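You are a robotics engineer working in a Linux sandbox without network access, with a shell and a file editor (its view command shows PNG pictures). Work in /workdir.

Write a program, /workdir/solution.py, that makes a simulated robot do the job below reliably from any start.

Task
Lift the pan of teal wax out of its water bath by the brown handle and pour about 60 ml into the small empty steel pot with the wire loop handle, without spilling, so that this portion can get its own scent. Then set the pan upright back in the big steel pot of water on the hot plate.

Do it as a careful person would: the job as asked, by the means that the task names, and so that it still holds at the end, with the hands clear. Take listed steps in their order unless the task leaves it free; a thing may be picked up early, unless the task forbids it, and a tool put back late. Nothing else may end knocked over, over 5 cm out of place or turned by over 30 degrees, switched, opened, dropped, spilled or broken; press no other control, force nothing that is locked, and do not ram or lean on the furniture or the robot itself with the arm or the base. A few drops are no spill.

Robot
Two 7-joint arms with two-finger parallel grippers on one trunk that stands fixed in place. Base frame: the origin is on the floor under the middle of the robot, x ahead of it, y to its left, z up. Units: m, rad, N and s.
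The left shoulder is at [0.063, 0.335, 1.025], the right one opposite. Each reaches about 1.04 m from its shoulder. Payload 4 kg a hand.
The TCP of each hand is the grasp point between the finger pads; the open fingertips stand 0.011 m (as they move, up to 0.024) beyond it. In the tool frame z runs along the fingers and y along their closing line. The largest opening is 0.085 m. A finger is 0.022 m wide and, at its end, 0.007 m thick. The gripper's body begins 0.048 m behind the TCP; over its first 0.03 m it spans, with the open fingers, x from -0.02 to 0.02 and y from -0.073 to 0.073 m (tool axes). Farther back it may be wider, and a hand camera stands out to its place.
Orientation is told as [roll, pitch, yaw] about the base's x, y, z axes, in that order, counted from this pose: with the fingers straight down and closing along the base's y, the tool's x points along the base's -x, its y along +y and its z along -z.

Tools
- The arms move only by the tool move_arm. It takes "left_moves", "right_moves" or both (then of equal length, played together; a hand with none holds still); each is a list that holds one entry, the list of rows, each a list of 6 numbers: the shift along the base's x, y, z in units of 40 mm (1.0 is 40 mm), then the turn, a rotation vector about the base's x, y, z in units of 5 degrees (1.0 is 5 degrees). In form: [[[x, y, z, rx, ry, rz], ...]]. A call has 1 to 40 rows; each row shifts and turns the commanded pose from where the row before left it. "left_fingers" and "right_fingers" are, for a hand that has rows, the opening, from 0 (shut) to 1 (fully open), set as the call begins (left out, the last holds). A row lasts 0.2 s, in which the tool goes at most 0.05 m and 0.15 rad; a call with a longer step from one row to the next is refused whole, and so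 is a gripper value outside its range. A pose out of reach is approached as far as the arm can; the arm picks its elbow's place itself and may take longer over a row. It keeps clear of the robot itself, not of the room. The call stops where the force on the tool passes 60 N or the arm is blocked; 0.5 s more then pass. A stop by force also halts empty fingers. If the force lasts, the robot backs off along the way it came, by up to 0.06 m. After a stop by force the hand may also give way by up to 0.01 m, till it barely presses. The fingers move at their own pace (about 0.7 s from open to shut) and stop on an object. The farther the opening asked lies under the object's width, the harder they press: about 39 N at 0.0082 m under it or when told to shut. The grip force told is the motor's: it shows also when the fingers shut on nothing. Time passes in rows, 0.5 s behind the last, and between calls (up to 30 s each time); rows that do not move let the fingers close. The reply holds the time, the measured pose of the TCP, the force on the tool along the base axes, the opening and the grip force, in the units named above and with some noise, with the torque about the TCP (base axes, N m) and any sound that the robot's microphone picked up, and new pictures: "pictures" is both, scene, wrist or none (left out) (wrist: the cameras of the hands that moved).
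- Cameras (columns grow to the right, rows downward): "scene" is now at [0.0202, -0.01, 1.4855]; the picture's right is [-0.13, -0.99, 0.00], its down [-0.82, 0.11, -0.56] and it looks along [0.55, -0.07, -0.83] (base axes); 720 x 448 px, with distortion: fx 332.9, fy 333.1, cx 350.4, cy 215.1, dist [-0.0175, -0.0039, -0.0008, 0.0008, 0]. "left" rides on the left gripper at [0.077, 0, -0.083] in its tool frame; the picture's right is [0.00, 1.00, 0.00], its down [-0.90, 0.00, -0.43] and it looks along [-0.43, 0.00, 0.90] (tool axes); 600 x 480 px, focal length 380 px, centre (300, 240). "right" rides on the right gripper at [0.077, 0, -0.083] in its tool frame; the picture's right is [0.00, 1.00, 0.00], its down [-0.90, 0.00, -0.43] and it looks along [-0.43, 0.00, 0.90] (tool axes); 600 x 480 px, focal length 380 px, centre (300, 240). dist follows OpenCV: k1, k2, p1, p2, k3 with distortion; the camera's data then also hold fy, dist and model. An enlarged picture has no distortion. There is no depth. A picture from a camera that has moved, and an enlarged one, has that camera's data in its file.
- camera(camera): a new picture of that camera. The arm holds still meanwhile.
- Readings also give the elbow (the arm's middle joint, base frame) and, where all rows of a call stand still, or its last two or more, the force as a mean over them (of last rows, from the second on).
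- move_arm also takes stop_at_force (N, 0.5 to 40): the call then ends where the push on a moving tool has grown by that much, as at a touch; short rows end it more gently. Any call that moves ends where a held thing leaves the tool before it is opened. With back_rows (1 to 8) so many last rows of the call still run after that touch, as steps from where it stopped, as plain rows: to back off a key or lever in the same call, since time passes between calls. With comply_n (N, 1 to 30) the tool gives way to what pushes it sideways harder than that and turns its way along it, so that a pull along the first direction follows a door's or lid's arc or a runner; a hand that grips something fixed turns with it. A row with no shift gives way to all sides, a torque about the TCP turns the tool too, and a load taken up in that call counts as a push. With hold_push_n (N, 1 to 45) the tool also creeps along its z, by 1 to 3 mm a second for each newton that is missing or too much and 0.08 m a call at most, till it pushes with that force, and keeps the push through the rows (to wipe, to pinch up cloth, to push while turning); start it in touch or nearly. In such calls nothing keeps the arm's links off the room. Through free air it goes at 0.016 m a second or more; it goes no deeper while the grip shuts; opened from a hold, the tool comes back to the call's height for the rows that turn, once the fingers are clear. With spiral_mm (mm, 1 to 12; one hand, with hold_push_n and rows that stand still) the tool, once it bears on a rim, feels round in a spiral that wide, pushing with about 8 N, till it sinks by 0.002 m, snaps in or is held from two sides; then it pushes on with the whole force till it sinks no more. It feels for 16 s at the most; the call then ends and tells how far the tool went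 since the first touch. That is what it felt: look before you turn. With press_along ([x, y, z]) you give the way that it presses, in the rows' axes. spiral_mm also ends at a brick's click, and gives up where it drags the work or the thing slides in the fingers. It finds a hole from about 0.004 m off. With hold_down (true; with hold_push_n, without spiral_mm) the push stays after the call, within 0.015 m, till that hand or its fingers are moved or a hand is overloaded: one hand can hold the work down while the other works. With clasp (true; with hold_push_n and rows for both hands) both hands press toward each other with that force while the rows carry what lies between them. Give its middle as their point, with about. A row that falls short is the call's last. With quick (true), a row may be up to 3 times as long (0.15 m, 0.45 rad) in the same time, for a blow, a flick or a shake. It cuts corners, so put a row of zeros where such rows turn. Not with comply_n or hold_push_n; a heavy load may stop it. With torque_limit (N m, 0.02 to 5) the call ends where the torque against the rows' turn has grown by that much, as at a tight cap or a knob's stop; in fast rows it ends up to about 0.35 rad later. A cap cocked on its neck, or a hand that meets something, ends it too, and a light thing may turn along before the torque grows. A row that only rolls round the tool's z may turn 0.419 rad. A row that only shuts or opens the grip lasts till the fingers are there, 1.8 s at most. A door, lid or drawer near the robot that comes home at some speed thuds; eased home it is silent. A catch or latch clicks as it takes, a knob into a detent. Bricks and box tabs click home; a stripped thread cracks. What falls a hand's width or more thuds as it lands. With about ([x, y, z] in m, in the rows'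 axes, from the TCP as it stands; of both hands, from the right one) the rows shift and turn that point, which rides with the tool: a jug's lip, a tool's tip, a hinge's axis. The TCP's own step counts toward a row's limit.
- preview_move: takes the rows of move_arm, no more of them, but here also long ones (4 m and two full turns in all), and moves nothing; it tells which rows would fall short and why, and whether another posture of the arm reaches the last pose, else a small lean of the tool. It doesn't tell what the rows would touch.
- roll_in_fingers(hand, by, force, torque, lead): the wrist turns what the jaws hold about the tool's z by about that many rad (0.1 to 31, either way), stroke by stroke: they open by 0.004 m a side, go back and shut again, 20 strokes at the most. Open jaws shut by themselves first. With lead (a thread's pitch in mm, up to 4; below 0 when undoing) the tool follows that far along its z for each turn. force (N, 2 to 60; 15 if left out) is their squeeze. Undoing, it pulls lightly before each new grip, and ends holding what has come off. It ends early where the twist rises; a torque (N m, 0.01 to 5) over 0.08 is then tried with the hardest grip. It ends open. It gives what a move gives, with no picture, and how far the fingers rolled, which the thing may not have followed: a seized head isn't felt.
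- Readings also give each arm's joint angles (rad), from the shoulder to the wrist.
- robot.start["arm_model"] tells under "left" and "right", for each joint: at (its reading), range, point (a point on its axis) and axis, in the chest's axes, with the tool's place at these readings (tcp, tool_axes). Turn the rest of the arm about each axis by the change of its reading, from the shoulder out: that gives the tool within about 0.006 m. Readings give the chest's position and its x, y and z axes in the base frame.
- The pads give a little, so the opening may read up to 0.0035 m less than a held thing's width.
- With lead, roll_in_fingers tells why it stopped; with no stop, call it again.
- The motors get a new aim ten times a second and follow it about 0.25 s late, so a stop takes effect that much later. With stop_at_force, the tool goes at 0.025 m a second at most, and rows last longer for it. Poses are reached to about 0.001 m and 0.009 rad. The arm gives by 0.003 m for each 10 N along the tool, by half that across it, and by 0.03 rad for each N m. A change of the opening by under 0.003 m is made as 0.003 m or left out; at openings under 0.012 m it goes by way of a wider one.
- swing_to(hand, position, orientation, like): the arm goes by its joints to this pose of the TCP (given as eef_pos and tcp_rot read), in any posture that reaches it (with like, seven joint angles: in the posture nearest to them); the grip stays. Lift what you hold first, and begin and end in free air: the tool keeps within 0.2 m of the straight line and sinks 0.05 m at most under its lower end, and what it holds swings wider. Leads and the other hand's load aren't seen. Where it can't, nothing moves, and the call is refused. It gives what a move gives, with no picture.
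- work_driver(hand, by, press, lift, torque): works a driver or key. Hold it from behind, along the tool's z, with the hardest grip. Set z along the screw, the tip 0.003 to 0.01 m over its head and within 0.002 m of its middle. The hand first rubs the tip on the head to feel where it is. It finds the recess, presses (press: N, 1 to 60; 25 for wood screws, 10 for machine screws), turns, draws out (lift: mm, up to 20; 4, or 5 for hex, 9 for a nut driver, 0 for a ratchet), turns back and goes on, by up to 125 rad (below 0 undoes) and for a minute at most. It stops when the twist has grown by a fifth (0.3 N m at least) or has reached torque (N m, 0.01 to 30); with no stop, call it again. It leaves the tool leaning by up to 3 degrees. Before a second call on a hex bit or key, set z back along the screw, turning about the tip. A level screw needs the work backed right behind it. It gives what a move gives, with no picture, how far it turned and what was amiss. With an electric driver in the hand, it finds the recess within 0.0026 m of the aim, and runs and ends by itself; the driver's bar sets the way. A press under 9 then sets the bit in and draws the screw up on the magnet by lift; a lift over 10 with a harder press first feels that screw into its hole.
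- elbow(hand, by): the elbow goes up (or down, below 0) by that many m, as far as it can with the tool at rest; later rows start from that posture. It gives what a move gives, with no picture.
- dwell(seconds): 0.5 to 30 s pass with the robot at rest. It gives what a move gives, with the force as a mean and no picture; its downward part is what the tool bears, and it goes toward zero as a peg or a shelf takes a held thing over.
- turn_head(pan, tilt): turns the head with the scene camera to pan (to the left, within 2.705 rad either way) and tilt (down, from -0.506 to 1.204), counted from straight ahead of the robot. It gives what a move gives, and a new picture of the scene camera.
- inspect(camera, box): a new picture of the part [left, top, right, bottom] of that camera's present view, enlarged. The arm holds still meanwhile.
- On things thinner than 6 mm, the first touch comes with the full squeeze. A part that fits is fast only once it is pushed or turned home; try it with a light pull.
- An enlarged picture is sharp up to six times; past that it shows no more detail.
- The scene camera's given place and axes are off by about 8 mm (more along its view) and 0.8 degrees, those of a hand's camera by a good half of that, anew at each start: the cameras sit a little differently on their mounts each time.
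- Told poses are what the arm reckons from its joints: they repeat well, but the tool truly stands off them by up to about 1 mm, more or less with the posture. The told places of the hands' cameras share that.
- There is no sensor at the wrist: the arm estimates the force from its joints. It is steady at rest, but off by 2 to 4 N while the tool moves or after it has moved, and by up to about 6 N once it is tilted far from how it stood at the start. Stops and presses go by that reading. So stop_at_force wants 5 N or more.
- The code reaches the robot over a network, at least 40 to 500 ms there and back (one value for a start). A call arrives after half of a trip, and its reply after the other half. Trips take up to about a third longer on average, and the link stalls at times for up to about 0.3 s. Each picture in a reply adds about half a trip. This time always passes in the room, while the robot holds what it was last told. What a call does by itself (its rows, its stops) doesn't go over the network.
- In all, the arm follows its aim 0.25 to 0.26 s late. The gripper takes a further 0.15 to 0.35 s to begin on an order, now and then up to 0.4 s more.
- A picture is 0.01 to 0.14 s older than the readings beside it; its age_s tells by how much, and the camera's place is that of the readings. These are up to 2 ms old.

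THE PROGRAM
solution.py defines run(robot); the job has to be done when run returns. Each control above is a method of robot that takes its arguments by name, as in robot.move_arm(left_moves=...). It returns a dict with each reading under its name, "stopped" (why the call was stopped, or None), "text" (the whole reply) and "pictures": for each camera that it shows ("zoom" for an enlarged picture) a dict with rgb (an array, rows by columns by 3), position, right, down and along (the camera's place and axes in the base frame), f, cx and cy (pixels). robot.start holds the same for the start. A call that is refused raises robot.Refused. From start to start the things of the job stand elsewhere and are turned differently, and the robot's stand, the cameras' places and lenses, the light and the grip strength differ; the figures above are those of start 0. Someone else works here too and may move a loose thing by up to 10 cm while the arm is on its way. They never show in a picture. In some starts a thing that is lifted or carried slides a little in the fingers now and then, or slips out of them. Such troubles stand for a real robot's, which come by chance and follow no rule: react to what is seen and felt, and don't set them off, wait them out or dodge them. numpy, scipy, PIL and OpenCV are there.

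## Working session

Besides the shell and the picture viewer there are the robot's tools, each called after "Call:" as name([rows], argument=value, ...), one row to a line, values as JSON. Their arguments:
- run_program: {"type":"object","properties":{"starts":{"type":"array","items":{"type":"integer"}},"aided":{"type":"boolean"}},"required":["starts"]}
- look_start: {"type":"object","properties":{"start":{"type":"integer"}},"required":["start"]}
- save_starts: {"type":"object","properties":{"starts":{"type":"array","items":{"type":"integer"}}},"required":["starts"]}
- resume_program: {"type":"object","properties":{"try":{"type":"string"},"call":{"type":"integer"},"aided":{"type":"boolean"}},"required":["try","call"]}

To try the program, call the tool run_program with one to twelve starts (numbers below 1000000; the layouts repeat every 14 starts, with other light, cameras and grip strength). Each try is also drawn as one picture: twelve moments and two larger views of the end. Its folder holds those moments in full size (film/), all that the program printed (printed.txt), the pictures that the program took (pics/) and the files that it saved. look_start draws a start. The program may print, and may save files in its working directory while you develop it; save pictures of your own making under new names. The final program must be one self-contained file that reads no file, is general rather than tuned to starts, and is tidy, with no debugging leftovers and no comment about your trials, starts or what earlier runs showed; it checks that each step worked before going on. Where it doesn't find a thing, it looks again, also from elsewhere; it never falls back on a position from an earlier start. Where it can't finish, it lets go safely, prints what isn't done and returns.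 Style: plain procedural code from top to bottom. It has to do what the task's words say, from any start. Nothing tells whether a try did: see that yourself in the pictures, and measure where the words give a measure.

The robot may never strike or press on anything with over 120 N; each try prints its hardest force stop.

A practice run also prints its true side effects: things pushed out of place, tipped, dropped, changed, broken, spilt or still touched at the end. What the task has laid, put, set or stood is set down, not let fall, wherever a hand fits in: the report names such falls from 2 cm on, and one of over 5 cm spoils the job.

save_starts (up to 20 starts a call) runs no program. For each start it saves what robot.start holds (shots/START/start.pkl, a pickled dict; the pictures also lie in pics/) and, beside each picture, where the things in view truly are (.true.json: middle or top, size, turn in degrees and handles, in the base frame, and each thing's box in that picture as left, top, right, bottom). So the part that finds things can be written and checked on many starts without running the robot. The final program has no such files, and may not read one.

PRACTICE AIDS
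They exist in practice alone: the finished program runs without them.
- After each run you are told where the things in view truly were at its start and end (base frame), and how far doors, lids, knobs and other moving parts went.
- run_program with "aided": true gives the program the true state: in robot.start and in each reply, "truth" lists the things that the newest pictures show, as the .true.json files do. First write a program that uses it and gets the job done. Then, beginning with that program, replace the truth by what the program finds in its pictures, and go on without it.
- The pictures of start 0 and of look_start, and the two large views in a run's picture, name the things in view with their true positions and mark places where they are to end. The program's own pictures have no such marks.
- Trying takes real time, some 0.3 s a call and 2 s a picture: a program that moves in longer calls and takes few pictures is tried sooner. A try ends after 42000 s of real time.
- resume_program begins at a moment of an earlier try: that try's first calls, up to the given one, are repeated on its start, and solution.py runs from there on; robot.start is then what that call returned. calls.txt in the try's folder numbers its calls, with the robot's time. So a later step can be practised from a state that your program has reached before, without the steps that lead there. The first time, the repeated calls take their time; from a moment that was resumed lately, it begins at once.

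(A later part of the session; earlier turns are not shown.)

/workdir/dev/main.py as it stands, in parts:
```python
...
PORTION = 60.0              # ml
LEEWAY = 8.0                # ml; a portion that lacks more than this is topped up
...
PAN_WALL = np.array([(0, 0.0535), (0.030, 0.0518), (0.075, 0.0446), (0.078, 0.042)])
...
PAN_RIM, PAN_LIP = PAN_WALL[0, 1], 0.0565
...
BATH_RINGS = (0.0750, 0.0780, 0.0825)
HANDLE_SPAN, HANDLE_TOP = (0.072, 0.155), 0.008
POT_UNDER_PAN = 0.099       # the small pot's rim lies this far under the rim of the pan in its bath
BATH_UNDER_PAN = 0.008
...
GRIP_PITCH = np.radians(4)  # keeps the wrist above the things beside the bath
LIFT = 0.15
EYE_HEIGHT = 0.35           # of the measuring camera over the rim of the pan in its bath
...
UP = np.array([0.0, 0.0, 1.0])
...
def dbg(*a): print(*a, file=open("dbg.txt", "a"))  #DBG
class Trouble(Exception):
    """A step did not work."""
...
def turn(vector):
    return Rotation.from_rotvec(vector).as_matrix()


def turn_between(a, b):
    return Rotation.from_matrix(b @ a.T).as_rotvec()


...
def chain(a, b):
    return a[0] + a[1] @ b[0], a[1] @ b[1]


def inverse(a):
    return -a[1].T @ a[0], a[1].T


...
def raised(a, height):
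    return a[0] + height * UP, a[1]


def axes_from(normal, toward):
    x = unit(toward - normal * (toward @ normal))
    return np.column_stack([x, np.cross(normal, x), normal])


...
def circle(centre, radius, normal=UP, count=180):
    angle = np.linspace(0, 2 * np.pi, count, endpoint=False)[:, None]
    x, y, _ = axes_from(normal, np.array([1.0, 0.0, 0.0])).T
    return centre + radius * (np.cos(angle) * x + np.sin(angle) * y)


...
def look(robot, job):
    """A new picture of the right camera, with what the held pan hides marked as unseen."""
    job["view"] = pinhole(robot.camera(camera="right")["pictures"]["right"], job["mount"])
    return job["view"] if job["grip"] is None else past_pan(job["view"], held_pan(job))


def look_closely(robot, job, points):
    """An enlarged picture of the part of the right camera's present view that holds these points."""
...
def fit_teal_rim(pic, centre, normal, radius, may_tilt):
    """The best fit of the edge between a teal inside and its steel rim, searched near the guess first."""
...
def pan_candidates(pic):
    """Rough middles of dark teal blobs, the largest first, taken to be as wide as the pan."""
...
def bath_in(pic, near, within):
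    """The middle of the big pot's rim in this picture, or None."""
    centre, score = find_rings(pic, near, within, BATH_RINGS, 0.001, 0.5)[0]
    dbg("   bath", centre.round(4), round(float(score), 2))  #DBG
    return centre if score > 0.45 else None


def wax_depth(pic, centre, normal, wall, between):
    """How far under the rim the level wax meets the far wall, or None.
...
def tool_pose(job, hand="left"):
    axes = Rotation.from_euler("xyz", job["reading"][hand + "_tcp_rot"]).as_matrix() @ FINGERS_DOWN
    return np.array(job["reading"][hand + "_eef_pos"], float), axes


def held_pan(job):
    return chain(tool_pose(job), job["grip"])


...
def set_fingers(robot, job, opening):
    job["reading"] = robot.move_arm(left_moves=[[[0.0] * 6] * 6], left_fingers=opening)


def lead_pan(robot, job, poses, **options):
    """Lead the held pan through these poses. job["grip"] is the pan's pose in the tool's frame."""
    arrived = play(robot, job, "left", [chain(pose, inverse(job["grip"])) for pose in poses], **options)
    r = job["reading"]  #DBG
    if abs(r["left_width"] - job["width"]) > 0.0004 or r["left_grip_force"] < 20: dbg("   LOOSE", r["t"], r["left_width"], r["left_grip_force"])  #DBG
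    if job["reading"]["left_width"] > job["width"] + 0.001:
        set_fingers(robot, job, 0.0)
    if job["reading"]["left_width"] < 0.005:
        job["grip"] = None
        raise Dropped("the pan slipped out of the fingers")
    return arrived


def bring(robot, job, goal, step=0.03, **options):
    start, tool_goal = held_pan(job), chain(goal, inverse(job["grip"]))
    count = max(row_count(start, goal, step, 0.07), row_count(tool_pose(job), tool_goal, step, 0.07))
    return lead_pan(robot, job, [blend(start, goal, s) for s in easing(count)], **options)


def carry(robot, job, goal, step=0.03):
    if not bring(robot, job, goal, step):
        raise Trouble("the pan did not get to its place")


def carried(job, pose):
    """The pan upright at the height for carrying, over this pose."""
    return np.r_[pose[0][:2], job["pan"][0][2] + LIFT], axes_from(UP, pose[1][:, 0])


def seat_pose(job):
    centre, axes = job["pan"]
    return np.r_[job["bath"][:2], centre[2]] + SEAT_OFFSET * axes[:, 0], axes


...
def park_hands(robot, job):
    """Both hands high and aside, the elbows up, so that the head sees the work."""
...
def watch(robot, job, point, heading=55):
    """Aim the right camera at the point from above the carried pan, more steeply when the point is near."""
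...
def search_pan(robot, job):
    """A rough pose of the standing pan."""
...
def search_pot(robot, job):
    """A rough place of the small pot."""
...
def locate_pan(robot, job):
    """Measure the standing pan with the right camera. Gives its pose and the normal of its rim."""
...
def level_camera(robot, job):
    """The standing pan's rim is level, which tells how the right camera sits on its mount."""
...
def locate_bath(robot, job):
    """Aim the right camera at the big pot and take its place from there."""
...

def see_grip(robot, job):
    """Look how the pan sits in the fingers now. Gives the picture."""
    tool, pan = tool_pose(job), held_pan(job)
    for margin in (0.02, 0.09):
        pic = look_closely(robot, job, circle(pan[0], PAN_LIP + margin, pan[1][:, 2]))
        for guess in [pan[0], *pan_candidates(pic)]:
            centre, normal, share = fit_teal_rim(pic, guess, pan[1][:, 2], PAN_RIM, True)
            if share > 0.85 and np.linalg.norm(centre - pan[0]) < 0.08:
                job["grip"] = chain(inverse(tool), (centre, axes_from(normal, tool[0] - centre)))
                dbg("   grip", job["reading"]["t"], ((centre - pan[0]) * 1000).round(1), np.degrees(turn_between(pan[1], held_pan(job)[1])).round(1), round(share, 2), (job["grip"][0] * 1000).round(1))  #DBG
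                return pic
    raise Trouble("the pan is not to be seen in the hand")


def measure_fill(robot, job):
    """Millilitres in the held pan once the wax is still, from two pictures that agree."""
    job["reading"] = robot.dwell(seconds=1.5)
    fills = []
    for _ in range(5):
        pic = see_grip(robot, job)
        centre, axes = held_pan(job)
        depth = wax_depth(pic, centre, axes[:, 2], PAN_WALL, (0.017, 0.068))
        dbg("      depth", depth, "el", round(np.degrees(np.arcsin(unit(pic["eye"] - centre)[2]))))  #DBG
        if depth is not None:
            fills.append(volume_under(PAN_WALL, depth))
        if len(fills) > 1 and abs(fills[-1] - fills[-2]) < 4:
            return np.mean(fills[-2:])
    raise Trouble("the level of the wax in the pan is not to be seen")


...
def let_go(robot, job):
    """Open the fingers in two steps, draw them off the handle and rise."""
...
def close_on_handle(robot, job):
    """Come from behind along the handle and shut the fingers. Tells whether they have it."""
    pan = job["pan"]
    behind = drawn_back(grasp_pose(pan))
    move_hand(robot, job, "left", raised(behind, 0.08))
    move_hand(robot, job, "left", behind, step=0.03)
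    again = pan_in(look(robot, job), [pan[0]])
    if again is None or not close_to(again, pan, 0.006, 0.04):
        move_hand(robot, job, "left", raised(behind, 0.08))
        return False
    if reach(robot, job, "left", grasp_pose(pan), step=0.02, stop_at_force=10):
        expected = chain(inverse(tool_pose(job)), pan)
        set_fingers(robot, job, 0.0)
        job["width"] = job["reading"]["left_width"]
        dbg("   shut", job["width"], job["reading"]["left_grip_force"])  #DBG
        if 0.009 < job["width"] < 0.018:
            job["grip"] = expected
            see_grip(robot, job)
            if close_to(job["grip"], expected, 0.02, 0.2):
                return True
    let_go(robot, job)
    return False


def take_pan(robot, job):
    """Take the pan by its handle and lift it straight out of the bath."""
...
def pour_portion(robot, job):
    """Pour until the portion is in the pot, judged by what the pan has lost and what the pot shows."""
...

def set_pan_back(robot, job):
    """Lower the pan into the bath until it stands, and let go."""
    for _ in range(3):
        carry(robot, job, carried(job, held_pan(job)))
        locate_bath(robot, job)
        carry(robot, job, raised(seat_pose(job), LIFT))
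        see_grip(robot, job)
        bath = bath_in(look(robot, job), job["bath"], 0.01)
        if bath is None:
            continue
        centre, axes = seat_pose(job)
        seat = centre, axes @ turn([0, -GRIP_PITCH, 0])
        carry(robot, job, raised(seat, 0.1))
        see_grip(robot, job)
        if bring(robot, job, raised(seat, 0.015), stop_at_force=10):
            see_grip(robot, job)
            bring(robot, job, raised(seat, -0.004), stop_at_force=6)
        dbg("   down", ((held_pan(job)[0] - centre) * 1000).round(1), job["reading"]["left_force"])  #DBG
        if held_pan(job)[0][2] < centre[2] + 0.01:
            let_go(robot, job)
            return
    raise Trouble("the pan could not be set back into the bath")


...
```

```bash
cd /workdir; python3 - <<'E'
s=open('dev/main.py').read()
a=s.index('def see_grip'); b=s.index('def measure_fill')
s=s[:a]+'''def see_grip(robot, job):
    """Look how the pan sits in the fingers now, from elsewhere if need be. Gives the picture."""
    tool, pan = tool_pose(job), held_pan(job)
    for margin, heading in ((0.02, None), (0.09, None), (0.04, 55), (0.04, 35)):
        if heading is not None:
            watch(robot, job, pan[0] - 0.05 * UP, heading)
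        pic = look_closely(robot, job, circle(pan[0], PAN_LIP + margin, pan[1][:, 2]))
        for guess in [pan[0], *pan_candidates(pic)]:
            centre, normal, share = fit_teal_rim(pic, guess, pan[1][:, 2], PAN_RIM, True)
            if share <= 0.85: dbg("   NOFIT", job["reading"]["t"], margin, heading, round(share, 2))  #DBG
            if share > 0.85 and np.linalg.norm(centre - pan[0]) < 0.08:
                job["grip"] = chain(inverse(tool), (centre, axes_from(normal, tool[0] - centre)))
                dbg("   grip", job["reading"]["t"], ((centre - pan[0]) * 1000).round(1), np.degrees(turn_between(pan[1], held_pan(job)[1])).round(1), round(share, 2), (job["grip"][0] * 1000).round(1))  #DBG
                return pic
    raise Trouble("the pan is not to be seen in the hand")


'''+s[b:]
s=s.replace('''    if abs(r["left_width"] - job["width"]) > 0.0004 or r["left_grip_force"] < 20: dbg(''','''    if abs(r["left_width"] - 0.0132) > 0.0004 or r["left_grip_force"] < 20: dbg(''')
s=s.replace('''    if job["reading"]["left_width"] > job["width"] + 0.001:
        set_fingers(robot, job, 0.0)
''','''    if job["reading"]["left_width"] > HANDLE_THICKNESS + 0.001:
        set_fingers(robot, job, 0.0)
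''')
s=s.replace('''        job["width"] = job["reading"]["left_width"]
        dbg("   shut", job["width"], job["reading"]["left_grip_force"])  #DBG
        if 0.009 < job["width"] < 0.018:
''','''        dbg("   shut", job["reading"]["left_width"], job["reading"]["left_grip_force"])  #DBG
        if abs(job["reading"]["left_width"] - HANDLE_THICKNESS) < 0.004:
''')
s=s.replace('HANDLE_SPAN, HANDLE_TOP = (0.072, 0.155), 0.008','HANDLE_SPAN, HANDLE_TOP, HANDLE_THICKNESS = (0.072, 0.155), 0.008, 0.0132')
s=s.replace('''    see_grip(robot, job)
    pic = see_grip(robot, job); c, a = held_pan(job); dbg("      lifted depth", wax_depth(pic, c, a[:, 2], PAN_WALL, (0.017, 0.068)))  #DBG
''','''    see_grip(robot, job)
''')
a=s.index('def set_pan_back')
s=s[:a]+'''def over_seat(job, height):
    """The pan's pose at this height over its seat, leaning a little so that the wrist stays high."""
    centre, axes = seat_pose(job)
    return centre + height * UP, axes @ turn([0, -GRIP_PITCH, 0])


def seat_and_let_go(robot, job):
    """Lower the pan until it meets something, and let go if that is the bath's floor. Tells whether it did."""
    bring(robot, job, over_seat(job, -0.004), stop_at_force=6)
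    dbg("   down", ((held_pan(job)[0] - seat_pose(job)[0]) * 1000).round(1), job["reading"]["left_force"])  #DBG
    seated = held_pan(job)[0][2] < job["pan"][0][2] + 0.01
    if seated:
        let_go(robot, job)
    return seated


def set_pan_back(robot, job):
    """Bring the pan over the bath, lower it until it stands, and let go."""
    for _ in range(3):
        carry(robot, job, carried(job, held_pan(job)))
        locate_bath(robot, job)
        carry(robot, job, raised(seat_pose(job), LIFT))
        see_grip(robot, job)
        if bath_in(look(robot, job), job["bath"], 0.01) is None:
            continue
        carry(robot, job, over_seat(job, 0.1))
        see_grip(robot, job)
        if bring(robot, job, over_seat(job, 0.015), stop_at_force=10):
            see_grip(robot, job)
            if seat_and_let_go(robot, job):
                return
    raise Trouble("the pan could not be set back into the bath")


def set_pan_back_by_touch(robot, job):
    """Feel for the bath's floor where the bath was last seen."""
    carry(robot, job, carried(job, held_pan(job)))
    carry(robot, job, over_seat(job, LIFT))
    if not seat_and_let_go(robot, job):
        carry(robot, job, over_seat(job, LIFT))
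        raise Trouble("the pan is still in the hand, as it found no safe stand")


def check_result(robot, job):
    pan, normal = locate_pan(robot, job)
    bath = bath_in(job["view"], job["bath"], 0.13)
    if bath is None or np.linalg.norm(pan[0] - BATH_UNDER_PAN * UP - bath) > 0.028 or normal[2] < np.cos(0.1):
        raise Trouble("the pan does not stand upright in the bath")
    if job["poured"] < PORTION - LEEWAY:
        raise Trouble("the portion is short")


def give_up(robot, job):
    """Leave a pan that is still held standing in its bath."""
    for step in (set_pan_back, set_pan_back_by_touch):
        try:
            if job["grip"] is not None:
                step(robot, job)
        except (Trouble, robot.Refused) as trouble:
            print(f"Not done: {trouble}.")


def run(robot):
    job = {"reading": robot.start, "mount": np.eye(3), "eye height": 1.4, "grip": None, "poured": 0.0}
    try:
        park_hands(robot, job)
        job["pan"] = search_pan(robot, job)
        job["pot"] = search_pot(robot, job)
        job["eye height"] = job["pan"][0][2] + EYE_HEIGHT
        level_camera(robot, job)
        for _ in range(3):
            try:
                take_pan(robot, job)
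                pour_portion(robot, job)
                set_pan_back(robot, job)
            except Dropped as trouble:
                print(f"Trouble: {trouble}.")
                let_go(robot, job)
            if job["poured"] > PORTION - LEEWAY:
                break
        check_result(robot, job)
        park_hands(robot, job)
        print(f"Poured about {job['poured']:.0f} ml; the pan is back in its bath.")
    except (Trouble, robot.Refused) as trouble:
        print(f"Not done: {trouble}. About {job['poured']:.0f} ml have been poured.")
        import traceback; traceback.print_exc()  #DBG
        give_up(robot, job)
'''
open('dev/main.py','w').write(s)
E
cp dev/main.py solution.py; python3 -c "import solution"; grep -n '"width"' solution.py
```

```text
(no output)
```

Call:
run_program(starts=[35,36,37,38,39,40,41,42,43,44,45,46])

```text
start 35: the program ran to its end; ended at 109 s after 61 calls; force stops 0; side effects: none; picture: runs/017_start35/film.png
truly, at the start (base frame, m): wax pan middle [0.345, -0.009, 0.998], turned 76.0 degrees; melting pot middle [0.771, 0.028, 0.909], turned 123.0 degrees; water bath top [0.331, -0.078, 0.953], turned -90.0 degrees; steel pot middle [0.331, -0.078, 0.987], turned -90.0 degrees; flower glass middle [0.436, 0.23, 0.913], turned -87.0 degrees; flower glass middle [0.379, 0.229, 0.913], turned -52.0 degrees; glue stick middle [0.469, -0.129, 0.923], turned -42.0 degrees; glue stick middle [0.483, -0.134, 0.925], turned -17.0 degrees; flower glass middle [0.509, 0.222, 0.913], turned -90.0 degrees; glue stick middle [0.469, -0.115, 0.927], turned -23.0 degrees; glitter tube cap middle [0.536, -0.131, 0.951], turned -90.0 degrees; glue stick middle [0.483, -0.12, 0.925], turned -9.0 degrees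; glue stick middle [0.497, -0.129, 0.927], turned -69.0 degrees; glue stick middle [0.511, -0.134, 0.926], turned -45.0 degrees; glue stick middle [0.497, -0.115, 0.928], turned -83.0 degrees; glitter tube cap middle [0.54, -0.115, 0.951], turned -90.0 degrees
truly, at the end (base frame, m): wax pan middle [0.347, -0.017, 0.998], turned 76.0 degrees; melting pot middle [0.771, 0.028, 0.909], turned 123.0 degrees; water bath top [0.331, -0.078, 0.953], turned -90.0 degrees; used wick tab middle [0.574, 0.337, 0.958], turned -90.0 degrees; used wick tab middle [0.57, 0.351, 0.958], turned -90.0 degrees; chopstick middle [0.568, 0.408, 0.974], turned -28.0 degrees; used wick tab middle [0.572, 0.367, 0.958], turned -90.0 degrees; cut wick end middle [0.584, 0.351, 0.956], turned -52.0 degrees; used wick tab middle [0.563, 0.383, 0.958], turned -90.0 degrees; used wick tab middle [0.589, 0.358, 0.958], turned -90.0 degrees; used wick tab middle [0.597, 0.344, 0.958], turned -90.0 degrees; kidney dish middle [0.534, 0.402, 0.965], turned -90.0 degrees; cut wick end middle [0.564, 0.392, 0.957], turned -5.0 degrees; chopstick middle [0.579, 0.417, 0.975], turned -30.0 degrees; cut wick end middle [0.58, 0.375, 0.957], turned -77.0 degrees; used wick tab middle [0.556, 0.401, 0.958], turned -90.0 degrees
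Poured about 63 ml; the pan is back in its bath.

start 36: the program ran to its end; ended at 122 s after 59 calls; force stops 0; side effects: none; picture: runs/017_start36/film.png
truly, at the start (base frame, m): wax pan middle [0.345, -0.059, 0.998], turned 76.0 degrees; melting pot middle [0.902, -0.079, 0.909], turned -84.0 degrees; water bath top [0.331, -0.128, 0.953], turned -90.0 degrees; steel pot middle [0.331, -0.128, 0.987], turned -90.0 degrees; flower glass middle [0.379, 0.179, 0.913], turned -52.0 degrees; flower glass middle [0.322, 0.178, 0.913], turned -88.0 degrees; stirring spoon middle [0.36, 0.12, 0.887], turned 2.0 degrees; flower glass middle [0.436, 0.18, 0.913], turned -87.0 degrees; paper towel middle [0.349, 0.048, 0.881], its own corners [[0.246, 0.142, 0.88], [0.245, -0.043, 0.88], [0.452, -0.045, 0.881], [0.453, 0.14, 0.881]], 100% lying open; plastic stirrer middle [0.491, -0.071, 0.949], turned 13.0 degrees; flower glass middle [0.378, 0.237, 0.913], turned -46.0 degrees; flower glass middle [0.321, 0.237, 0.913], turned -73.0 degrees; flower glass middle [0.509, 0.172, 0.913], turned -90.0 degrees; hot plate middle [0.331, -0.128, 0.915], turned -90.0 degrees; paper towel middle [0.491, 0.044, 0.88], its own corners [[0.39, 0.132, 0.88], [0.395, -0.049, 0.88], [0.593, -0.044, 0.88], [0.588, 0.137, 0.88]], 100% lying open; set wax cup middle [0.463, -0.077, 0.916], turned -38.0 degrees
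truly, at the end (base frame, m): wax pan middle [0.346, -0.064, 0.998], turned 75.0 degrees; melting pot middle [0.902, -0.079, 0.909], turned -84.0 degrees; water bath top [0.331, -0.128, 0.953], turned -90.0 degrees; chopstick middle [0.568, 0.358, 0.974], turned -28.0 degrees; kidney dish middle [0.534, 0.352, 0.965], turned -90.0 degrees; used wick tab middle [0.57, 0.301, 0.958], turned -90.0 degrees; chopstick middle [0.579, 0.367, 0.975], turned -30.0 degrees; used wick tab middle [0.574, 0.287, 0.958], turned -90.0 degrees; used wick tab middle [0.563, 0.333, 0.958], turned -90.0 degrees; used wick tab middle [0.572, 0.317, 0.958], turned -90.0 degrees; used wick tab middle [0.556, 0.351, 0.958], turned -90.0 degrees; cut wick end middle [0.564, 0.342, 0.957], turned -5.0 degrees; used wick tab middle [0.547, 0.368, 0.958], turned -90.0 degrees; used wick tab middle [0.587, 0.285, 0.958], turned -90.0 degrees; cut wick end middle [0.58, 0.325, 0.957], turned -77.0 degrees; used wick tab middle [0.589, 0.308, 0.958], turned -90.0 degrees
truly, parts that move: heat dial turns from 0 (shut) to 210 (open) degrees: 0 at the start, 0 to 0 on the way, 0 at the end
Poured about 64 ml; the pan is back in its bath.

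start 37: the program ran to its end; ended at 119 s after 61 calls; force stops 0; side effects: none; picture: runs/017_start37/film.png
truly, at the start (base frame, m): wax pan middle [0.345, -0.009, 0.998], turned 76.0 degrees; melting pot middle [0.798, 0.301, 0.909], turned 38.0 degrees; water bath top [0.331, -0.078, 0.953], turned -90.0 degrees; steel pot middle [0.331, -0.078, 0.987], turned -90.0 degrees; flower glass middle [0.436, 0.23, 0.913], turned -87.0 degrees; flower glass middle [0.379, 0.229, 0.913], turned -52.0 degrees; flower glass middle [0.435, 0.288, 0.913], turned -78.0 degrees; flower glass middle [0.378, 0.287, 0.913], turned -46.0 degrees; flower glass middle [0.322, 0.228, 0.913], turned -88.0 degrees; flower glass middle [0.509, 0.222, 0.913], turned -90.0 degrees; hot plate middle [0.331, -0.078, 0.915], turned -90.0 degrees; flower glass middle [0.506, 0.28, 0.913], turned -89.0 degrees; flower glass middle [0.321, 0.287, 0.913], turned -73.0 degrees; glue stick middle [0.469, -0.115, 0.927], turned -23.0 degrees; front glass carton middle [0.372, 0.332, 0.912], turned -89.0 degrees; glue stick middle [0.469, -0.101, 0.924], turned -3.0 degrees
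truly, at the end (base frame, m): wax pan middle [0.348, -0.014, 0.998], turned 75.0 degrees; melting pot middle [0.798, 0.301, 0.909], turned 38.0 degrees; water bath top [0.331, -0.078, 0.953], turned -90.0 degrees; used wick tab middle [0.574, 0.337, 0.958], turned -90.0 degrees; used wick tab middle [0.57, 0.351, 0.958], turned -90.0 degrees; used wick tab middle [0.587, 0.335, 0.958], turned -90.0 degrees; chopstick middle [0.568, 0.408, 0.974], turned -28.0 degrees; used wick tab middle [0.589, 0.358, 0.958], turned -90.0 degrees; used wick tab middle [0.597, 0.344, 0.958], turned -90.0 degrees; kidney dish middle [0.534, 0.402, 0.965], turned -90.0 degrees; chopstick middle [0.579, 0.417, 0.975], turned -30.0 degrees; used wick tab middle [0.556, 0.401, 0.958], turned -90.0 degrees; flower glass middle [0.435, 0.288, 0.913], turned -78.0 degrees; flower glass middle [0.436, 0.23, 0.913], turned -87.0 degrees; used wick tab middle [0.547, 0.418, 0.958], turned -90.0 degrees; flower glass middle [0.506, 0.28, 0.913], turned -89.0 degrees
truly, parts that move: heat dial turns from 0 (shut) to 210 (open) degrees: 0 at the start, 0 to 0 on the way, 0 at the end
Poured about 59 ml; the pan is back in its bath.

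start 38: the program ran to its end; ended at 108 s after 59 calls; force stops 0; side effects: none; picture: runs/017_start38/film.png
truly, at the start (base frame, m): wax pan middle [0.395, 0.041, 0.998], turned 76.0 degrees; melting pot middle [0.802, 0.215, 0.909], turned -91.0 degrees; water bath top [0.381, -0.028, 0.953], turned -90.0 degrees; steel pot middle [0.381, -0.028, 0.987], turned -90.0 degrees; hot plate middle [0.381, -0.028, 0.915], turned -90.0 degrees; heat dial middle [0.291, -0.039, 0.912], turned to 0.0 degrees (shut 0.0, open 210.0); glue stick middle [0.519, -0.065, 0.927], turned -23.0 degrees; glue stick middle [0.519, -0.079, 0.923], turned -42.0 degrees; glue stick middle [0.519, -0.051, 0.924], turned -3.0 degrees; glue stick middle [0.519, -0.036, 0.924], turned -57.0 degrees; glue stick middle [0.533, -0.084, 0.925], turned -17.0 degrees; glue stick middle [0.533, -0.07, 0.925], turned -9.0 degrees; glue stick middle [0.533, -0.056, 0.925], turned -51.0 degrees; glue stick middle [0.533, -0.041, 0.927], turned -56.0 degrees; glue stick middle [0.547, -0.079, 0.927], turned -69.0 degrees; glue stick middle [0.547, -0.065, 0.928], turned -83.0 degrees
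truly, at the end (base frame, m): wax pan middle [0.397, 0.035, 0.998], turned 76.0 degrees; melting pot middle [0.802, 0.215, 0.909], turned -91.0 degrees; water bath top [0.381, -0.028, 0.953], turned -90.0 degrees; flower glass middle [0.429, 0.279, 0.913], turned -52.0 degrees; flower glass middle [0.486, 0.28, 0.913], turned -87.0 degrees; flower glass middle [0.428, 0.337, 0.913], turned -46.0 degrees; flower glass middle [0.485, 0.338, 0.913], turned -78.0 degrees; flower glass middle [0.372, 0.278, 0.913], turned -88.0 degrees; flower glass middle [0.371, 0.337, 0.913], turned -73.0 degrees; flower glass middle [0.559, 0.272, 0.913], turned -90.0 degrees; flower glass middle [0.556, 0.33, 0.913], turned -89.0 degrees; front glass carton middle [0.422, 0.382, 0.912], turned -89.0 degrees; flower glass middle [0.427, 0.395, 0.913], turned -79.0 degrees; flower glass middle [0.484, 0.396, 0.913], turned -87.0 degrees; flower glass middle [0.37, 0.395, 0.913], turned -77.0 degrees; stirring spoon middle [0.41, 0.22, 0.887], turned 2.0 degrees
truly, parts that move: heat dial turns from 0 (shut) to 210 (open) degrees: 0 at the start, 0 to 0 on the way, 0 at the end
Poured about 59 ml; the pan is back in its bath.

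start 39: the program ran to its end; ended at 111 s after 61 calls; force stops 0; side effects: none; picture: runs/017_start39/film.png
truly, at the start (base frame, m): wax pan middle [0.345, -0.009, 0.998], turned 76.0 degrees; melting pot middle [0.837, 0.167, 0.909], turned -78.0 degrees; water bath top [0.331, -0.078, 0.953], turned -90.0 degrees; steel pot middle [0.331, -0.078, 0.987], turned -90.0 degrees; flower glass middle [0.436, 0.23, 0.913], turned -87.0 degrees; flower glass middle [0.379, 0.229, 0.913], turned -52.0 degrees; flower glass middle [0.509, 0.222, 0.913], turned -90.0 degrees; flower glass middle [0.435, 0.288, 0.913], turned -78.0 degrees; flower glass middle [0.322, 0.228, 0.913], turned -88.0 degrees; flower glass middle [0.378, 0.287, 0.913], turned -46.0 degrees; flower glass middle [0.506, 0.28, 0.913], turned -89.0 degrees; stirring spoon middle [0.36, 0.17, 0.887], turned 2.0 degrees; fragrance bottle cap middle [0.626, 0.107, 0.964], turned -80.0 degrees; flower glass middle [0.566, 0.225, 0.913], turned -59.0 degrees; flower glass middle [0.321, 0.287, 0.913], turned -73.0 degrees; dye bottle cap middle [0.613, 0.169, 0.932], turned -89.0 degrees
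truly, at the end (base frame, m): wax pan middle [0.346, -0.015, 0.998], turned 76.0 degrees; melting pot middle [0.837, 0.167, 0.909], turned -78.0 degrees; water bath top [0.331, -0.078, 0.953], turned -90.0 degrees; used wick tab middle [0.57, 0.351, 0.958], turned -90.0 degrees; chopstick middle [0.568, 0.408, 0.974], turned -28.0 degrees; used wick tab middle [0.572, 0.367, 0.958], turned -90.0 degrees; used wick tab middle [0.563, 0.383, 0.958], turned -90.0 degrees; kidney dish middle [0.534, 0.402, 0.965], turned -90.0 degrees; cut wick end middle [0.564, 0.392, 0.957], turned -5.0 degrees; chopstick middle [0.579, 0.417, 0.975], turned -30.0 degrees; cut wick end middle [0.58, 0.375, 0.957], turned -77.0 degrees; used wick tab middle [0.556, 0.401, 0.958], turned -90.0 degrees; flower glass middle [0.435, 0.288, 0.913], turned -78.0 degrees; flower glass middle [0.436, 0.23, 0.913], turned -87.0 degrees; cut wick end middle [0.592, 0.372, 0.956], turned 19.0 degrees; used wick tab middle [0.547, 0.418, 0.958], turned -90.0 degrees
truly, parts that move: heat dial turns from 0 (shut) to 210 (open) degrees: 0 at the start, 0 to 0 on the way, 0 at the end
Poured about 61 ml; the pan is back in its bath.

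start 40: the program ran to its end; ended at 126 s after 59 calls; force stops 0; side effects: none; picture: runs/017_start40/film.png
truly, at the start (base frame, m): wax pan middle [0.445, 0.041, 0.998], turned 76.0 degrees; melting pot middle [0.942, 0.323, 0.909], turned -12.0 degrees; steel pot middle [0.431, -0.028, 0.987], turned -90.0 degrees; flower glass middle [0.422, 0.278, 0.913], turned -88.0 degrees; heat dial middle [0.341, -0.039, 0.912], turned to 0.0 degrees (shut 0.0, open 210.0); flower glass middle [0.479, 0.279, 0.913], turned -52.0 degrees; hot plate middle [0.431, -0.028, 0.915], turned -90.0 degrees; flower glass middle [0.421, 0.337, 0.913], turned -73.0 degrees; stirring spoon middle [0.46, 0.22, 0.887], turned 2.0 degrees; flower glass middle [0.478, 0.337, 0.913], turned -46.0 degrees; flower glass middle [0.536, 0.28, 0.913], turned -87.0 degrees; paper towel middle [0.449, 0.148, 0.881], its own corners [[0.346, 0.242, 0.88], [0.345, 0.056, 0.88], [0.552, 0.055, 0.881], [0.553, 0.24, 0.881]], 100% lying open; flower glass middle [0.42, 0.395, 0.913], turned -77.0 degrees; front glass carton middle [0.472, 0.382, 0.912], turned -89.0 degrees; flower glass middle [0.535, 0.338, 0.913], turned -78.0 degrees; flower glass middle [0.477, 0.395, 0.913], turned -79.0 degrees
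truly, at the end (base frame, m): wax pan middle [0.447, 0.033, 0.998], turned 75.0 degrees; melting pot middle [0.942, 0.323, 0.909], turned -12.0 degrees; water bath top [0.431, -0.028, 0.953], turned -90.0 degrees; flower glass middle [0.422, 0.278, 0.913], turned -88.0 degrees; flower glass middle [0.479, 0.279, 0.913], turned -52.0 degrees; flower glass middle [0.421, 0.337, 0.913], turned -73.0 degrees; flower glass middle [0.478, 0.337, 0.913], turned -46.0 degrees; flower glass middle [0.536, 0.28, 0.913], turned -87.0 degrees; flower glass middle [0.535, 0.338, 0.913], turned -78.0 degrees; front glass carton middle [0.472, 0.382, 0.912], turned -89.0 degrees; flower glass middle [0.42, 0.395, 0.913], turned -77.0 degrees; flower glass middle [0.477, 0.395, 0.913], turned -79.0 degrees; stirring spoon middle [0.46, 0.22, 0.887], turned 2.0 degrees; flower glass middle [0.534, 0.396, 0.913], turned -87.0 degrees; flower glass middle [0.609, 0.272, 0.913], turned -90.0 degrees; flower glass middle [0.606, 0.33, 0.913], turned -89.0 degrees
truly, parts that move: heat dial turns from 0 (shut) to 210 (open) degrees: 0 at the start, 0 to 0 on the way, 0 at the end
Poured about 62 ml; the pan is back in its bath.

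start 41: the program ran to its end; ended at 108 s after 60 calls; force stops 0; side effects: none; picture: runs/017_start41/film.png
truly, at the start (base frame, m): wax pan middle [0.345, -0.059, 0.998], turned 76.0 degrees; melting pot middle [0.779, 0.148, 0.909], turned 178.0 degrees; water bath top [0.331, -0.128, 0.953], turned -90.0 degrees; steel pot middle [0.331, -0.128, 0.987], turned -90.0 degrees; flower glass middle [0.436, 0.18, 0.913], turned -87.0 degrees; flower glass middle [0.379, 0.179, 0.913], turned -52.0 degrees; flower glass middle [0.435, 0.238, 0.913], turned -78.0 degrees; flower glass middle [0.509, 0.172, 0.913], turned -90.0 degrees; flower glass middle [0.378, 0.237, 0.913], turned -46.0 degrees; flower glass middle [0.506, 0.23, 0.913], turned -89.0 degrees; flower glass middle [0.322, 0.178, 0.913], turned -88.0 degrees; flower glass middle [0.321, 0.237, 0.913], turned -73.0 degrees; flower glass middle [0.434, 0.296, 0.913], turned -87.0 degrees; used wick tab middle [0.574, 0.287, 0.958], turned -90.0 degrees; front glass carton middle [0.372, 0.282, 0.912], turned -89.0 degrees; flower glass middle [0.377, 0.295, 0.913], turned -79.0 degrees
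truly, at the end (base frame, m): wax pan middle [0.347, -0.065, 0.998], turned 76.0 degrees; melting pot middle [0.779, 0.148, 0.909], turned 178.0 degrees; water bath top [0.331, -0.128, 0.953], turned -90.0 degrees; chopstick middle [0.568, 0.358, 0.974], turned -28.0 degrees; used wick tab middle [0.57, 0.301, 0.958], turned -90.0 degrees; kidney dish middle [0.534, 0.352, 0.965], turned -90.0 degrees; chopstick middle [0.579, 0.367, 0.975], turned -30.0 degrees; used wick tab middle [0.574, 0.287, 0.958], turned -90.0 degrees; used wick tab middle [0.563, 0.333, 0.958], turned -90.0 degrees; used wick tab middle [0.572, 0.317, 0.958], turned -90.0 degrees; used wick tab middle [0.556, 0.351, 0.958], turned -90.0 degrees; cut wick end middle [0.564, 0.342, 0.957], turned -5.0 degrees; used wick tab middle [0.547, 0.368, 0.958], turned -90.0 degrees; used wick tab middle [0.587, 0.285, 0.958], turned -90.0 degrees; used wick tab middle [0.589, 0.308, 0.958], turned -90.0 degrees; used wick tab middle [0.597, 0.294, 0.958], turned -90.0 degrees
Poured about 62 ml; the pan is back in its bath.

start 42: the program ran to its end; ended at 113 s after 60 calls; force stops 0; side effects: none; picture: runs/017_start42/film.png
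truly, at the start (base frame, m): wax pan middle [0.395, -0.009, 0.998], turned 76.0 degrees; melting pot middle [0.843, 0.287, 0.909], turned 30.0 degrees; water bath top [0.381, -0.078, 0.953], turned -90.0 degrees; flower glass middle [0.429, 0.229, 0.913], turned -52.0 degrees; flower glass middle [0.372, 0.228, 0.913], turned -88.0 degrees; steel pot middle [0.381, -0.078, 0.987], turned -90.0 degrees; flower glass middle [0.486, 0.23, 0.913], turned -87.0 degrees; flower glass middle [0.428, 0.287, 0.913], turned -46.0 degrees; flower glass middle [0.371, 0.287, 0.913], turned -73.0 degrees; flower glass middle [0.485, 0.288, 0.913], turned -78.0 degrees; stirring spoon middle [0.41, 0.17, 0.887], turned 2.0 degrees; front glass carton middle [0.422, 0.332, 0.912], turned -89.0 degrees; flower glass middle [0.427, 0.345, 0.913], turned -79.0 degrees; flower glass middle [0.37, 0.345, 0.913], turned -77.0 degrees; flower glass middle [0.559, 0.222, 0.913], turned -90.0 degrees; flower glass middle [0.484, 0.346, 0.913], turned -87.0 degrees
truly, at the end (base frame, m): wax pan middle [0.398, -0.013, 0.998], turned 76.0 degrees; melting pot middle [0.843, 0.287, 0.909], turned 30.0 degrees; water bath top [0.381, -0.078, 0.953], turned -90.0 degrees; flower glass middle [0.428, 0.287, 0.913], turned -46.0 degrees; flower glass middle [0.485, 0.288, 0.913], turned -78.0 degrees; flower glass middle [0.429, 0.229, 0.913], turned -52.0 degrees; flower glass middle [0.486, 0.23, 0.913], turned -87.0 degrees; flower glass middle [0.427, 0.345, 0.913], turned -79.0 degrees; flower glass middle [0.371, 0.287, 0.913], turned -73.0 degrees; used wick tab middle [0.624, 0.337, 0.958], turned -90.0 degrees; flower glass middle [0.484, 0.346, 0.913], turned -87.0 degrees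; front glass carton middle [0.422, 0.332, 0.912], turned -89.0 degrees; flower glass middle [0.372, 0.228, 0.913], turned -88.0 degrees; chopstick middle [0.618, 0.408, 0.974], turned -28.0 degrees; used wick tab middle [0.637, 0.335, 0.958], turned -90.0 degrees; flower glass middle [0.556, 0.28, 0.913], turned -89.0 degrees
Poured about 62 ml; the pan is back in its bath.

start 43: the program ran to its end; ended at 103 s after 60 calls; force stops 0; side effects: none; picture: runs/017_start43/film.png
truly, at the start (base frame, m): wax pan middle [0.345, 0.041, 0.998], turned 76.0 degrees; melting pot middle [0.919, 0.019, 0.909], turned -87.0 degrees; steel pot middle [0.331, -0.028, 0.987], turned -90.0 degrees; flower glass middle [0.436, 0.28, 0.913], turned -87.0 degrees; flower glass middle [0.379, 0.279, 0.913], turned -52.0 degrees; flower glass middle [0.509, 0.272, 0.913], turned -90.0 degrees; flower glass middle [0.322, 0.278, 0.913], turned -88.0 degrees; plastic stirrer middle [0.491, 0.029, 0.949], turned 13.0 degrees; stirring spoon middle [0.36, 0.22, 0.887], turned 2.0 degrees; flower glass middle [0.435, 0.338, 0.913], turned -78.0 degrees; flower glass middle [0.378, 0.337, 0.913], turned -46.0 degrees; paper towel middle [0.349, 0.148, 0.881], its own corners [[0.246, 0.242, 0.88], [0.245, 0.057, 0.88], [0.452, 0.055, 0.881], [0.453, 0.24, 0.881]], 100% lying open; hot plate middle [0.331, -0.028, 0.915], turned -90.0 degrees; fragrance bottle cap middle [0.626, 0.157, 0.964], turned -80.0 degrees; paper towel middle [0.491, 0.144, 0.88], its own corners [[0.39, 0.232, 0.88], [0.395, 0.051, 0.88], [0.593, 0.056, 0.88], [0.588, 0.237, 0.88]], 100% lying open; glue stick middle [0.469, -0.079, 0.923], turned -42.0 degrees
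truly, at the end (base frame, m): wax pan middle [0.348, 0.038, 0.998], turned 76.0 degrees; melting pot middle [0.919, 0.019, 0.909], turned -87.0 degrees; water bath top [0.331, -0.028, 0.953], turned -90.0 degrees; flower glass middle [0.436, 0.28, 0.913], turned -87.0 degrees; used wick tab middle [0.574, 0.387, 0.958], turned -90.0 degrees; flower glass middle [0.509, 0.272, 0.913], turned -90.0 degrees; used wick tab middle [0.57, 0.401, 0.958], turned -90.0 degrees; used wick tab middle [0.587, 0.385, 0.958], turned -90.0 degrees; flower glass middle [0.435, 0.338, 0.913], turned -78.0 degrees; flower glass middle [0.379, 0.279, 0.913], turned -52.0 degrees; flower glass middle [0.506, 0.33, 0.913], turned -89.0 degrees; cut wick end middle [0.584, 0.401, 0.956], turned -52.0 degrees; used wick tab middle [0.572, 0.417, 0.958], turned -90.0 degrees; used wick tab middle [0.597, 0.394, 0.958], turned -90.0 degrees; flower glass middle [0.378, 0.337, 0.913], turned -46.0 degrees; used wick tab middle [0.589, 0.408, 0.958], turned -90.0 degrees
truly, parts that move: heat dial turns from 0 (shut) to 210 (open) degrees: 0 at the start, 0 to 0 on the way, 0 at the end
Poured about 59 ml; the pan is back in its bath.

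start 44: the program ran to its end; ended at 116 s after 60 calls; force stops 0; side effects: none; picture: runs/017_start44/film.png
truly, at the start (base frame, m): wax pan middle [0.395, 0.041, 0.998], turned 76.0 degrees; melting pot middle [0.913, 0.264, 0.909], turned 98.0 degrees; water bath top [0.381, -0.028, 0.953], turned -90.0 degrees; steel pot middle [0.381, -0.028, 0.987], turned -90.0 degrees; hot plate middle [0.381, -0.028, 0.915], turned -90.0 degrees; heat dial middle [0.291, -0.039, 0.912], turned to 0.0 degrees (shut 0.0, open 210.0); glue stick middle [0.519, -0.065, 0.927], turned -23.0 degrees; glue stick middle [0.519, -0.079, 0.923], turned -42.0 degrees; glue stick middle [0.519, -0.051, 0.924], turned -3.0 degrees; glue stick middle [0.519, -0.036, 0.924], turned -57.0 degrees; glue stick middle [0.533, -0.07, 0.925], turned -9.0 degrees; glue stick middle [0.533, -0.084, 0.925], turned -17.0 degrees; glue stick middle [0.533, -0.041, 0.927], turned -56.0 degrees; glue stick middle [0.533, -0.056, 0.925], turned -51.0 degrees; glue stick middle [0.547, -0.065, 0.928], turned -83.0 degrees; glue stick middle [0.547, -0.079, 0.927], turned -69.0 degrees
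truly, at the end (base frame, m): wax pan middle [0.396, 0.036, 0.998], turned 76.0 degrees; melting pot middle [0.913, 0.264, 0.909], turned 98.0 degrees; water bath top [0.381, -0.028, 0.953], turned -90.0 degrees; flower glass middle [0.429, 0.279, 0.913], turned -52.0 degrees; flower glass middle [0.486, 0.28, 0.913], turned -87.0 degrees; flower glass middle [0.428, 0.337, 0.913], turned -46.0 degrees; flower glass middle [0.485, 0.338, 0.913], turned -78.0 degrees; flower glass middle [0.372, 0.278, 0.913], turned -88.0 degrees; flower glass middle [0.371, 0.337, 0.913], turned -73.0 degrees; flower glass middle [0.559, 0.272, 0.913], turned -90.0 degrees; flower glass middle [0.556, 0.33, 0.913], turned -89.0 degrees; front glass carton middle [0.422, 0.382, 0.912], turned -89.0 degrees; used wick tab middle [0.624, 0.387, 0.958], turned -90.0 degrees; flower glass middle [0.427, 0.395, 0.913], turned -79.0 degrees; flower glass middle [0.484, 0.396, 0.913], turned -87.0 degrees; used wick tab middle [0.62, 0.401, 0.958], turned -90.0 degrees
truly, parts that move: heat dial turns from 0 (shut) to 210 (open) degrees: 0 at the start, 0 to 0 on the way, 0 at the end
Poured about 62 ml; the pan is back in its bath.

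start 45: the program ran to its end; ended at 115 s after 60 calls; force stops 0; side effects: none; picture: runs/017_start45/film.png
truly, at the start (base frame, m): wax pan middle [0.345, 0.041, 0.998], turned 76.0 degrees; melting pot middle [0.893, 0.147, 0.909], turned -81.0 degrees; water bath top [0.331, -0.028, 0.953], turned -90.0 degrees; steel pot middle [0.331, -0.028, 0.987], turned -90.0 degrees; hot plate middle [0.331, -0.028, 0.915], turned -90.0 degrees; glue stick middle [0.469, -0.065, 0.927], turned -23.0 degrees; glue stick middle [0.469, -0.079, 0.923], turned -42.0 degrees; glue stick middle [0.469, -0.051, 0.924], turned -3.0 degrees; glue stick middle [0.483, -0.084, 0.925], turned -17.0 degrees; flower glass middle [0.436, 0.28, 0.913], turned -87.0 degrees; glue stick middle [0.483, -0.07, 0.925], turned -9.0 degrees; flower glass middle [0.379, 0.279, 0.913], turned -52.0 degrees; glue stick middle [0.469, -0.036, 0.924], turned -57.0 degrees; glue stick middle [0.483, -0.056, 0.925], turned -51.0 degrees; glue stick middle [0.483, -0.041, 0.927], turned -56.0 degrees; glue stick middle [0.497, -0.079, 0.927], turned -69.0 degrees
truly, at the end (base frame, m): wax pan middle [0.347, 0.036, 0.998], turned 75.0 degrees; melting pot middle [0.893, 0.147, 0.909], turned -81.0 degrees; water bath top [0.331, -0.028, 0.953], turned -90.0 degrees; flower glass middle [0.436, 0.28, 0.913], turned -87.0 degrees; used wick tab middle [0.574, 0.387, 0.958], turned -90.0 degrees; used wick tab middle [0.57, 0.401, 0.958], turned -90.0 degrees; flower glass middle [0.509, 0.272, 0.913], turned -90.0 degrees; used wick tab middle [0.587, 0.385, 0.958], turned -90.0 degrees; flower glass middle [0.435, 0.338, 0.913], turned -78.0 degrees; flower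 glass middle [0.379, 0.279, 0.913], turned -52.0 degrees; cut wick end middle [0.584, 0.401, 0.956], turned -52.0 degrees; flower glass middle [0.506, 0.33, 0.913], turned -89.0 degrees; used wick tab middle [0.572, 0.417, 0.958], turned -90.0 degrees; used wick tab middle [0.597, 0.394, 0.958], turned -90.0 degrees; flower glass middle [0.378, 0.337, 0.913], turned -46.0 degrees; used wick tab middle [0.589, 0.408, 0.958], turned -90.0 degrees
truly, parts that move: heat dial turns from 0 (shut) to 210 (open) degrees: 0 at the start, 0 to 0 on the way, 0 at the end
Poured about 64 ml; the pan is back in its bath.

start 46: the program ran to its end; ended at 122 s after 59 calls; force stops 0; side effects: none; picture: runs/017_start46/film.png
truly, at the start (base frame, m): wax pan middle [0.395, -0.009, 0.998], turned 76.0 degrees; melting pot middle [0.947, 0.156, 0.909], turned 6.0 degrees; water bath top [0.381, -0.078, 0.953], turned -90.0 degrees; flower glass middle [0.429, 0.229, 0.913], turned -52.0 degrees; flower glass middle [0.372, 0.228, 0.913], turned -88.0 degrees; flower glass middle [0.428, 0.287, 0.913], turned -46.0 degrees; flower glass middle [0.371, 0.287, 0.913], turned -73.0 degrees; flower glass middle [0.486, 0.23, 0.913], turned -87.0 degrees; flower glass middle [0.485, 0.288, 0.913], turned -78.0 degrees; front glass carton middle [0.422, 0.332, 0.912], turned -89.0 degrees; steel pot middle [0.381, -0.078, 0.987], turned -90.0 degrees; flower glass middle [0.427, 0.345, 0.913], turned -79.0 degrees; stirring spoon middle [0.41, 0.17, 0.887], turned 2.0 degrees; flower glass middle [0.37, 0.345, 0.913], turned -77.0 degrees; flower glass middle [0.484, 0.346, 0.913], turned -87.0 degrees; flower glass middle [0.559, 0.222, 0.913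], turned -90.0 degrees
truly, at the end (base frame, m): wax pan middle [0.398, -0.016, 0.998], turned 76.0 degrees; melting pot middle [0.947, 0.156, 0.909], turned 6.0 degrees; water bath top [0.381, -0.078, 0.953], turned -90.0 degrees; flower glass middle [0.428, 0.287, 0.913], turned -46.0 degrees; flower glass middle [0.485, 0.288, 0.913], turned -78.0 degrees; flower glass middle [0.429, 0.229, 0.913], turned -52.0 degrees; flower glass middle [0.486, 0.23, 0.913], turned -87.0 degrees; flower glass middle [0.427, 0.345, 0.913], turned -79.0 degrees; used wick tab middle [0.624, 0.337, 0.958], turned -90.0 degrees; flower glass middle [0.371, 0.287, 0.913], turned -73.0 degrees; flower glass middle [0.484, 0.346, 0.913], turned -87.0 degrees; used wick tab middle [0.62, 0.351, 0.958], turned -90.0 degrees; front glass carton middle [0.422, 0.332, 0.912], turned -89.0 degrees; flower glass middle [0.372, 0.228, 0.913], turned -88.0 degrees; chopstick middle [0.618, 0.408, 0.974], turned -28.0 degrees; used wick tab middle [0.622, 0.367, 0.958], turned -90.0 degrees
Poured about 63 ml; the pan is back in its bath.
```

```bash
cd /workdir; for r in runs/017_*; do echo "== $r"; grep -E "RESULT|LOOSE|NOFIT|stopped|tilts|down" $r/dbg.txt | tr '\n' '|' | sed 's/  */ /g'; echo; done
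```

```text
== runs/017_start35
 tilts [30.1 47.29] fill 265.8 amount 60.0| RESULT lost 62.5 shown 60.7| down [ 0.4 0.1 -0.2] [-5.5, 2.0, 1.3]|
== runs/017_start36
 tilts [25.52 42.33] fill 312.6 amount 60.0| RESULT lost 64.1 shown 64.1| down [-0.7 0.8 -0.1] [-2.7, -0.3, 2.1]|
== runs/017_start37
 tilts [22.76 39.72] fill 339.6 amount 60.0| RESULT lost 59.0 shown 58.2| down [ 0.1 0.4 -0.4] [-1.2, 0.4, 2.5]|
== runs/017_start38
 tilts [23.89 40.76] fill 328.7 amount 60.0| RESULT lost 58.6 shown None| stopped stopped in row 3 (left hand): the force on the tool changed by as much as was asked; the commanded pose now lies on the row's line, as far along as the tool got| down [-0. 0.1 -0.8] [-0.3, 3.8, -1.9]|
== runs/017_start39
 LOOSE 33.8 0.0132 19.5| LOOSE 36.5 0.0132 19.9| LOOSE 48.8 0.0132 19.5| tilts [20.32 37.53] fill 362.8 amount 60.0| LOOSE 56.6 0.0132 19.3| LOOSE 63.7 0.0132 19.7| LOOSE 66.4 0.0132 19.5| LOOSE 69.3 0.0132 19.7| RESULT lost 60.8 shown 60.2| LOOSE 74.4 0.0132 19.5| LOOSE 85.7 0.0132 19.7| LOOSE 87.7 0.0132 19.9| LOOSE 92.2 0.0132 19.8| down [-0. 0.6 -0.5] [3.7, -0.9, 3.2]|
== runs/017_start40
 tilts [24.77 41.6 ] fill 320.0 amount 60.0| RESULT lost 62.1 shown 60.7| stopped stopped in row 3 (left hand): the force on the tool changed by as much as was asked; the commanded pose now lies on the row's line, as far along as the tool got| down [-0.7 -0.2 -0. ] [2.9, 0.5, -0.3]|
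== runs/017_start41
 tilts [20.59 37.77] fill 360.2 amount 60.0| RESULT lost 62.3 shown 60.2| down [-0. 0.5 0.7] [0.0, -0.5, -0.7]|
== runs/017_start42
 tilts [26.59 43.4 ] fill 302.0 amount 60.0| RESULT lost 62.0 shown 57.2| stopped stopped in row 3 (left hand): the force on the tool changed by as much as was asked; the commanded pose now lies on the row's line, as far along as the tool got| down [ 0.6 -0.6 2.4] [2.9, -2.6, -6.1]|
== runs/017_start43
 tilts [21.48 38.57] fill 351.8 amount 60.0| RESULT lost 58.8 shown 51.5| stopped stopped in row 3 (left hand): the force on the tool changed by as much as was asked; the commanded pose now lies on the row's line, as far along as the tool got| down [ 0.4 -0.1 2.2] [0.7, 0.7, -3.8]|
== runs/017_start44
 tilts [29.72 46.84] fill 269.8 amount 60.0| RESULT lost 62.0 shown 60.2| down [-0. -0.1 -0.6] [-0.2, 3.4, 0.6]|
== runs/017_start45
 tilts [21.93 38.97] fill 347.6 amount 60.0| RESULT lost 64.2 shown 63.1| down [0.1 0.3 0.6] [3.8, -0.2, 2.1]|
== runs/017_start46
 tilts [23.76 40.64] fill 330.0 amount 60.0| RESULT lost 63.4 shown 62.6| down [ 0.7 -0.1 -0.4] [4.9, -0.7, 2.3]|
```

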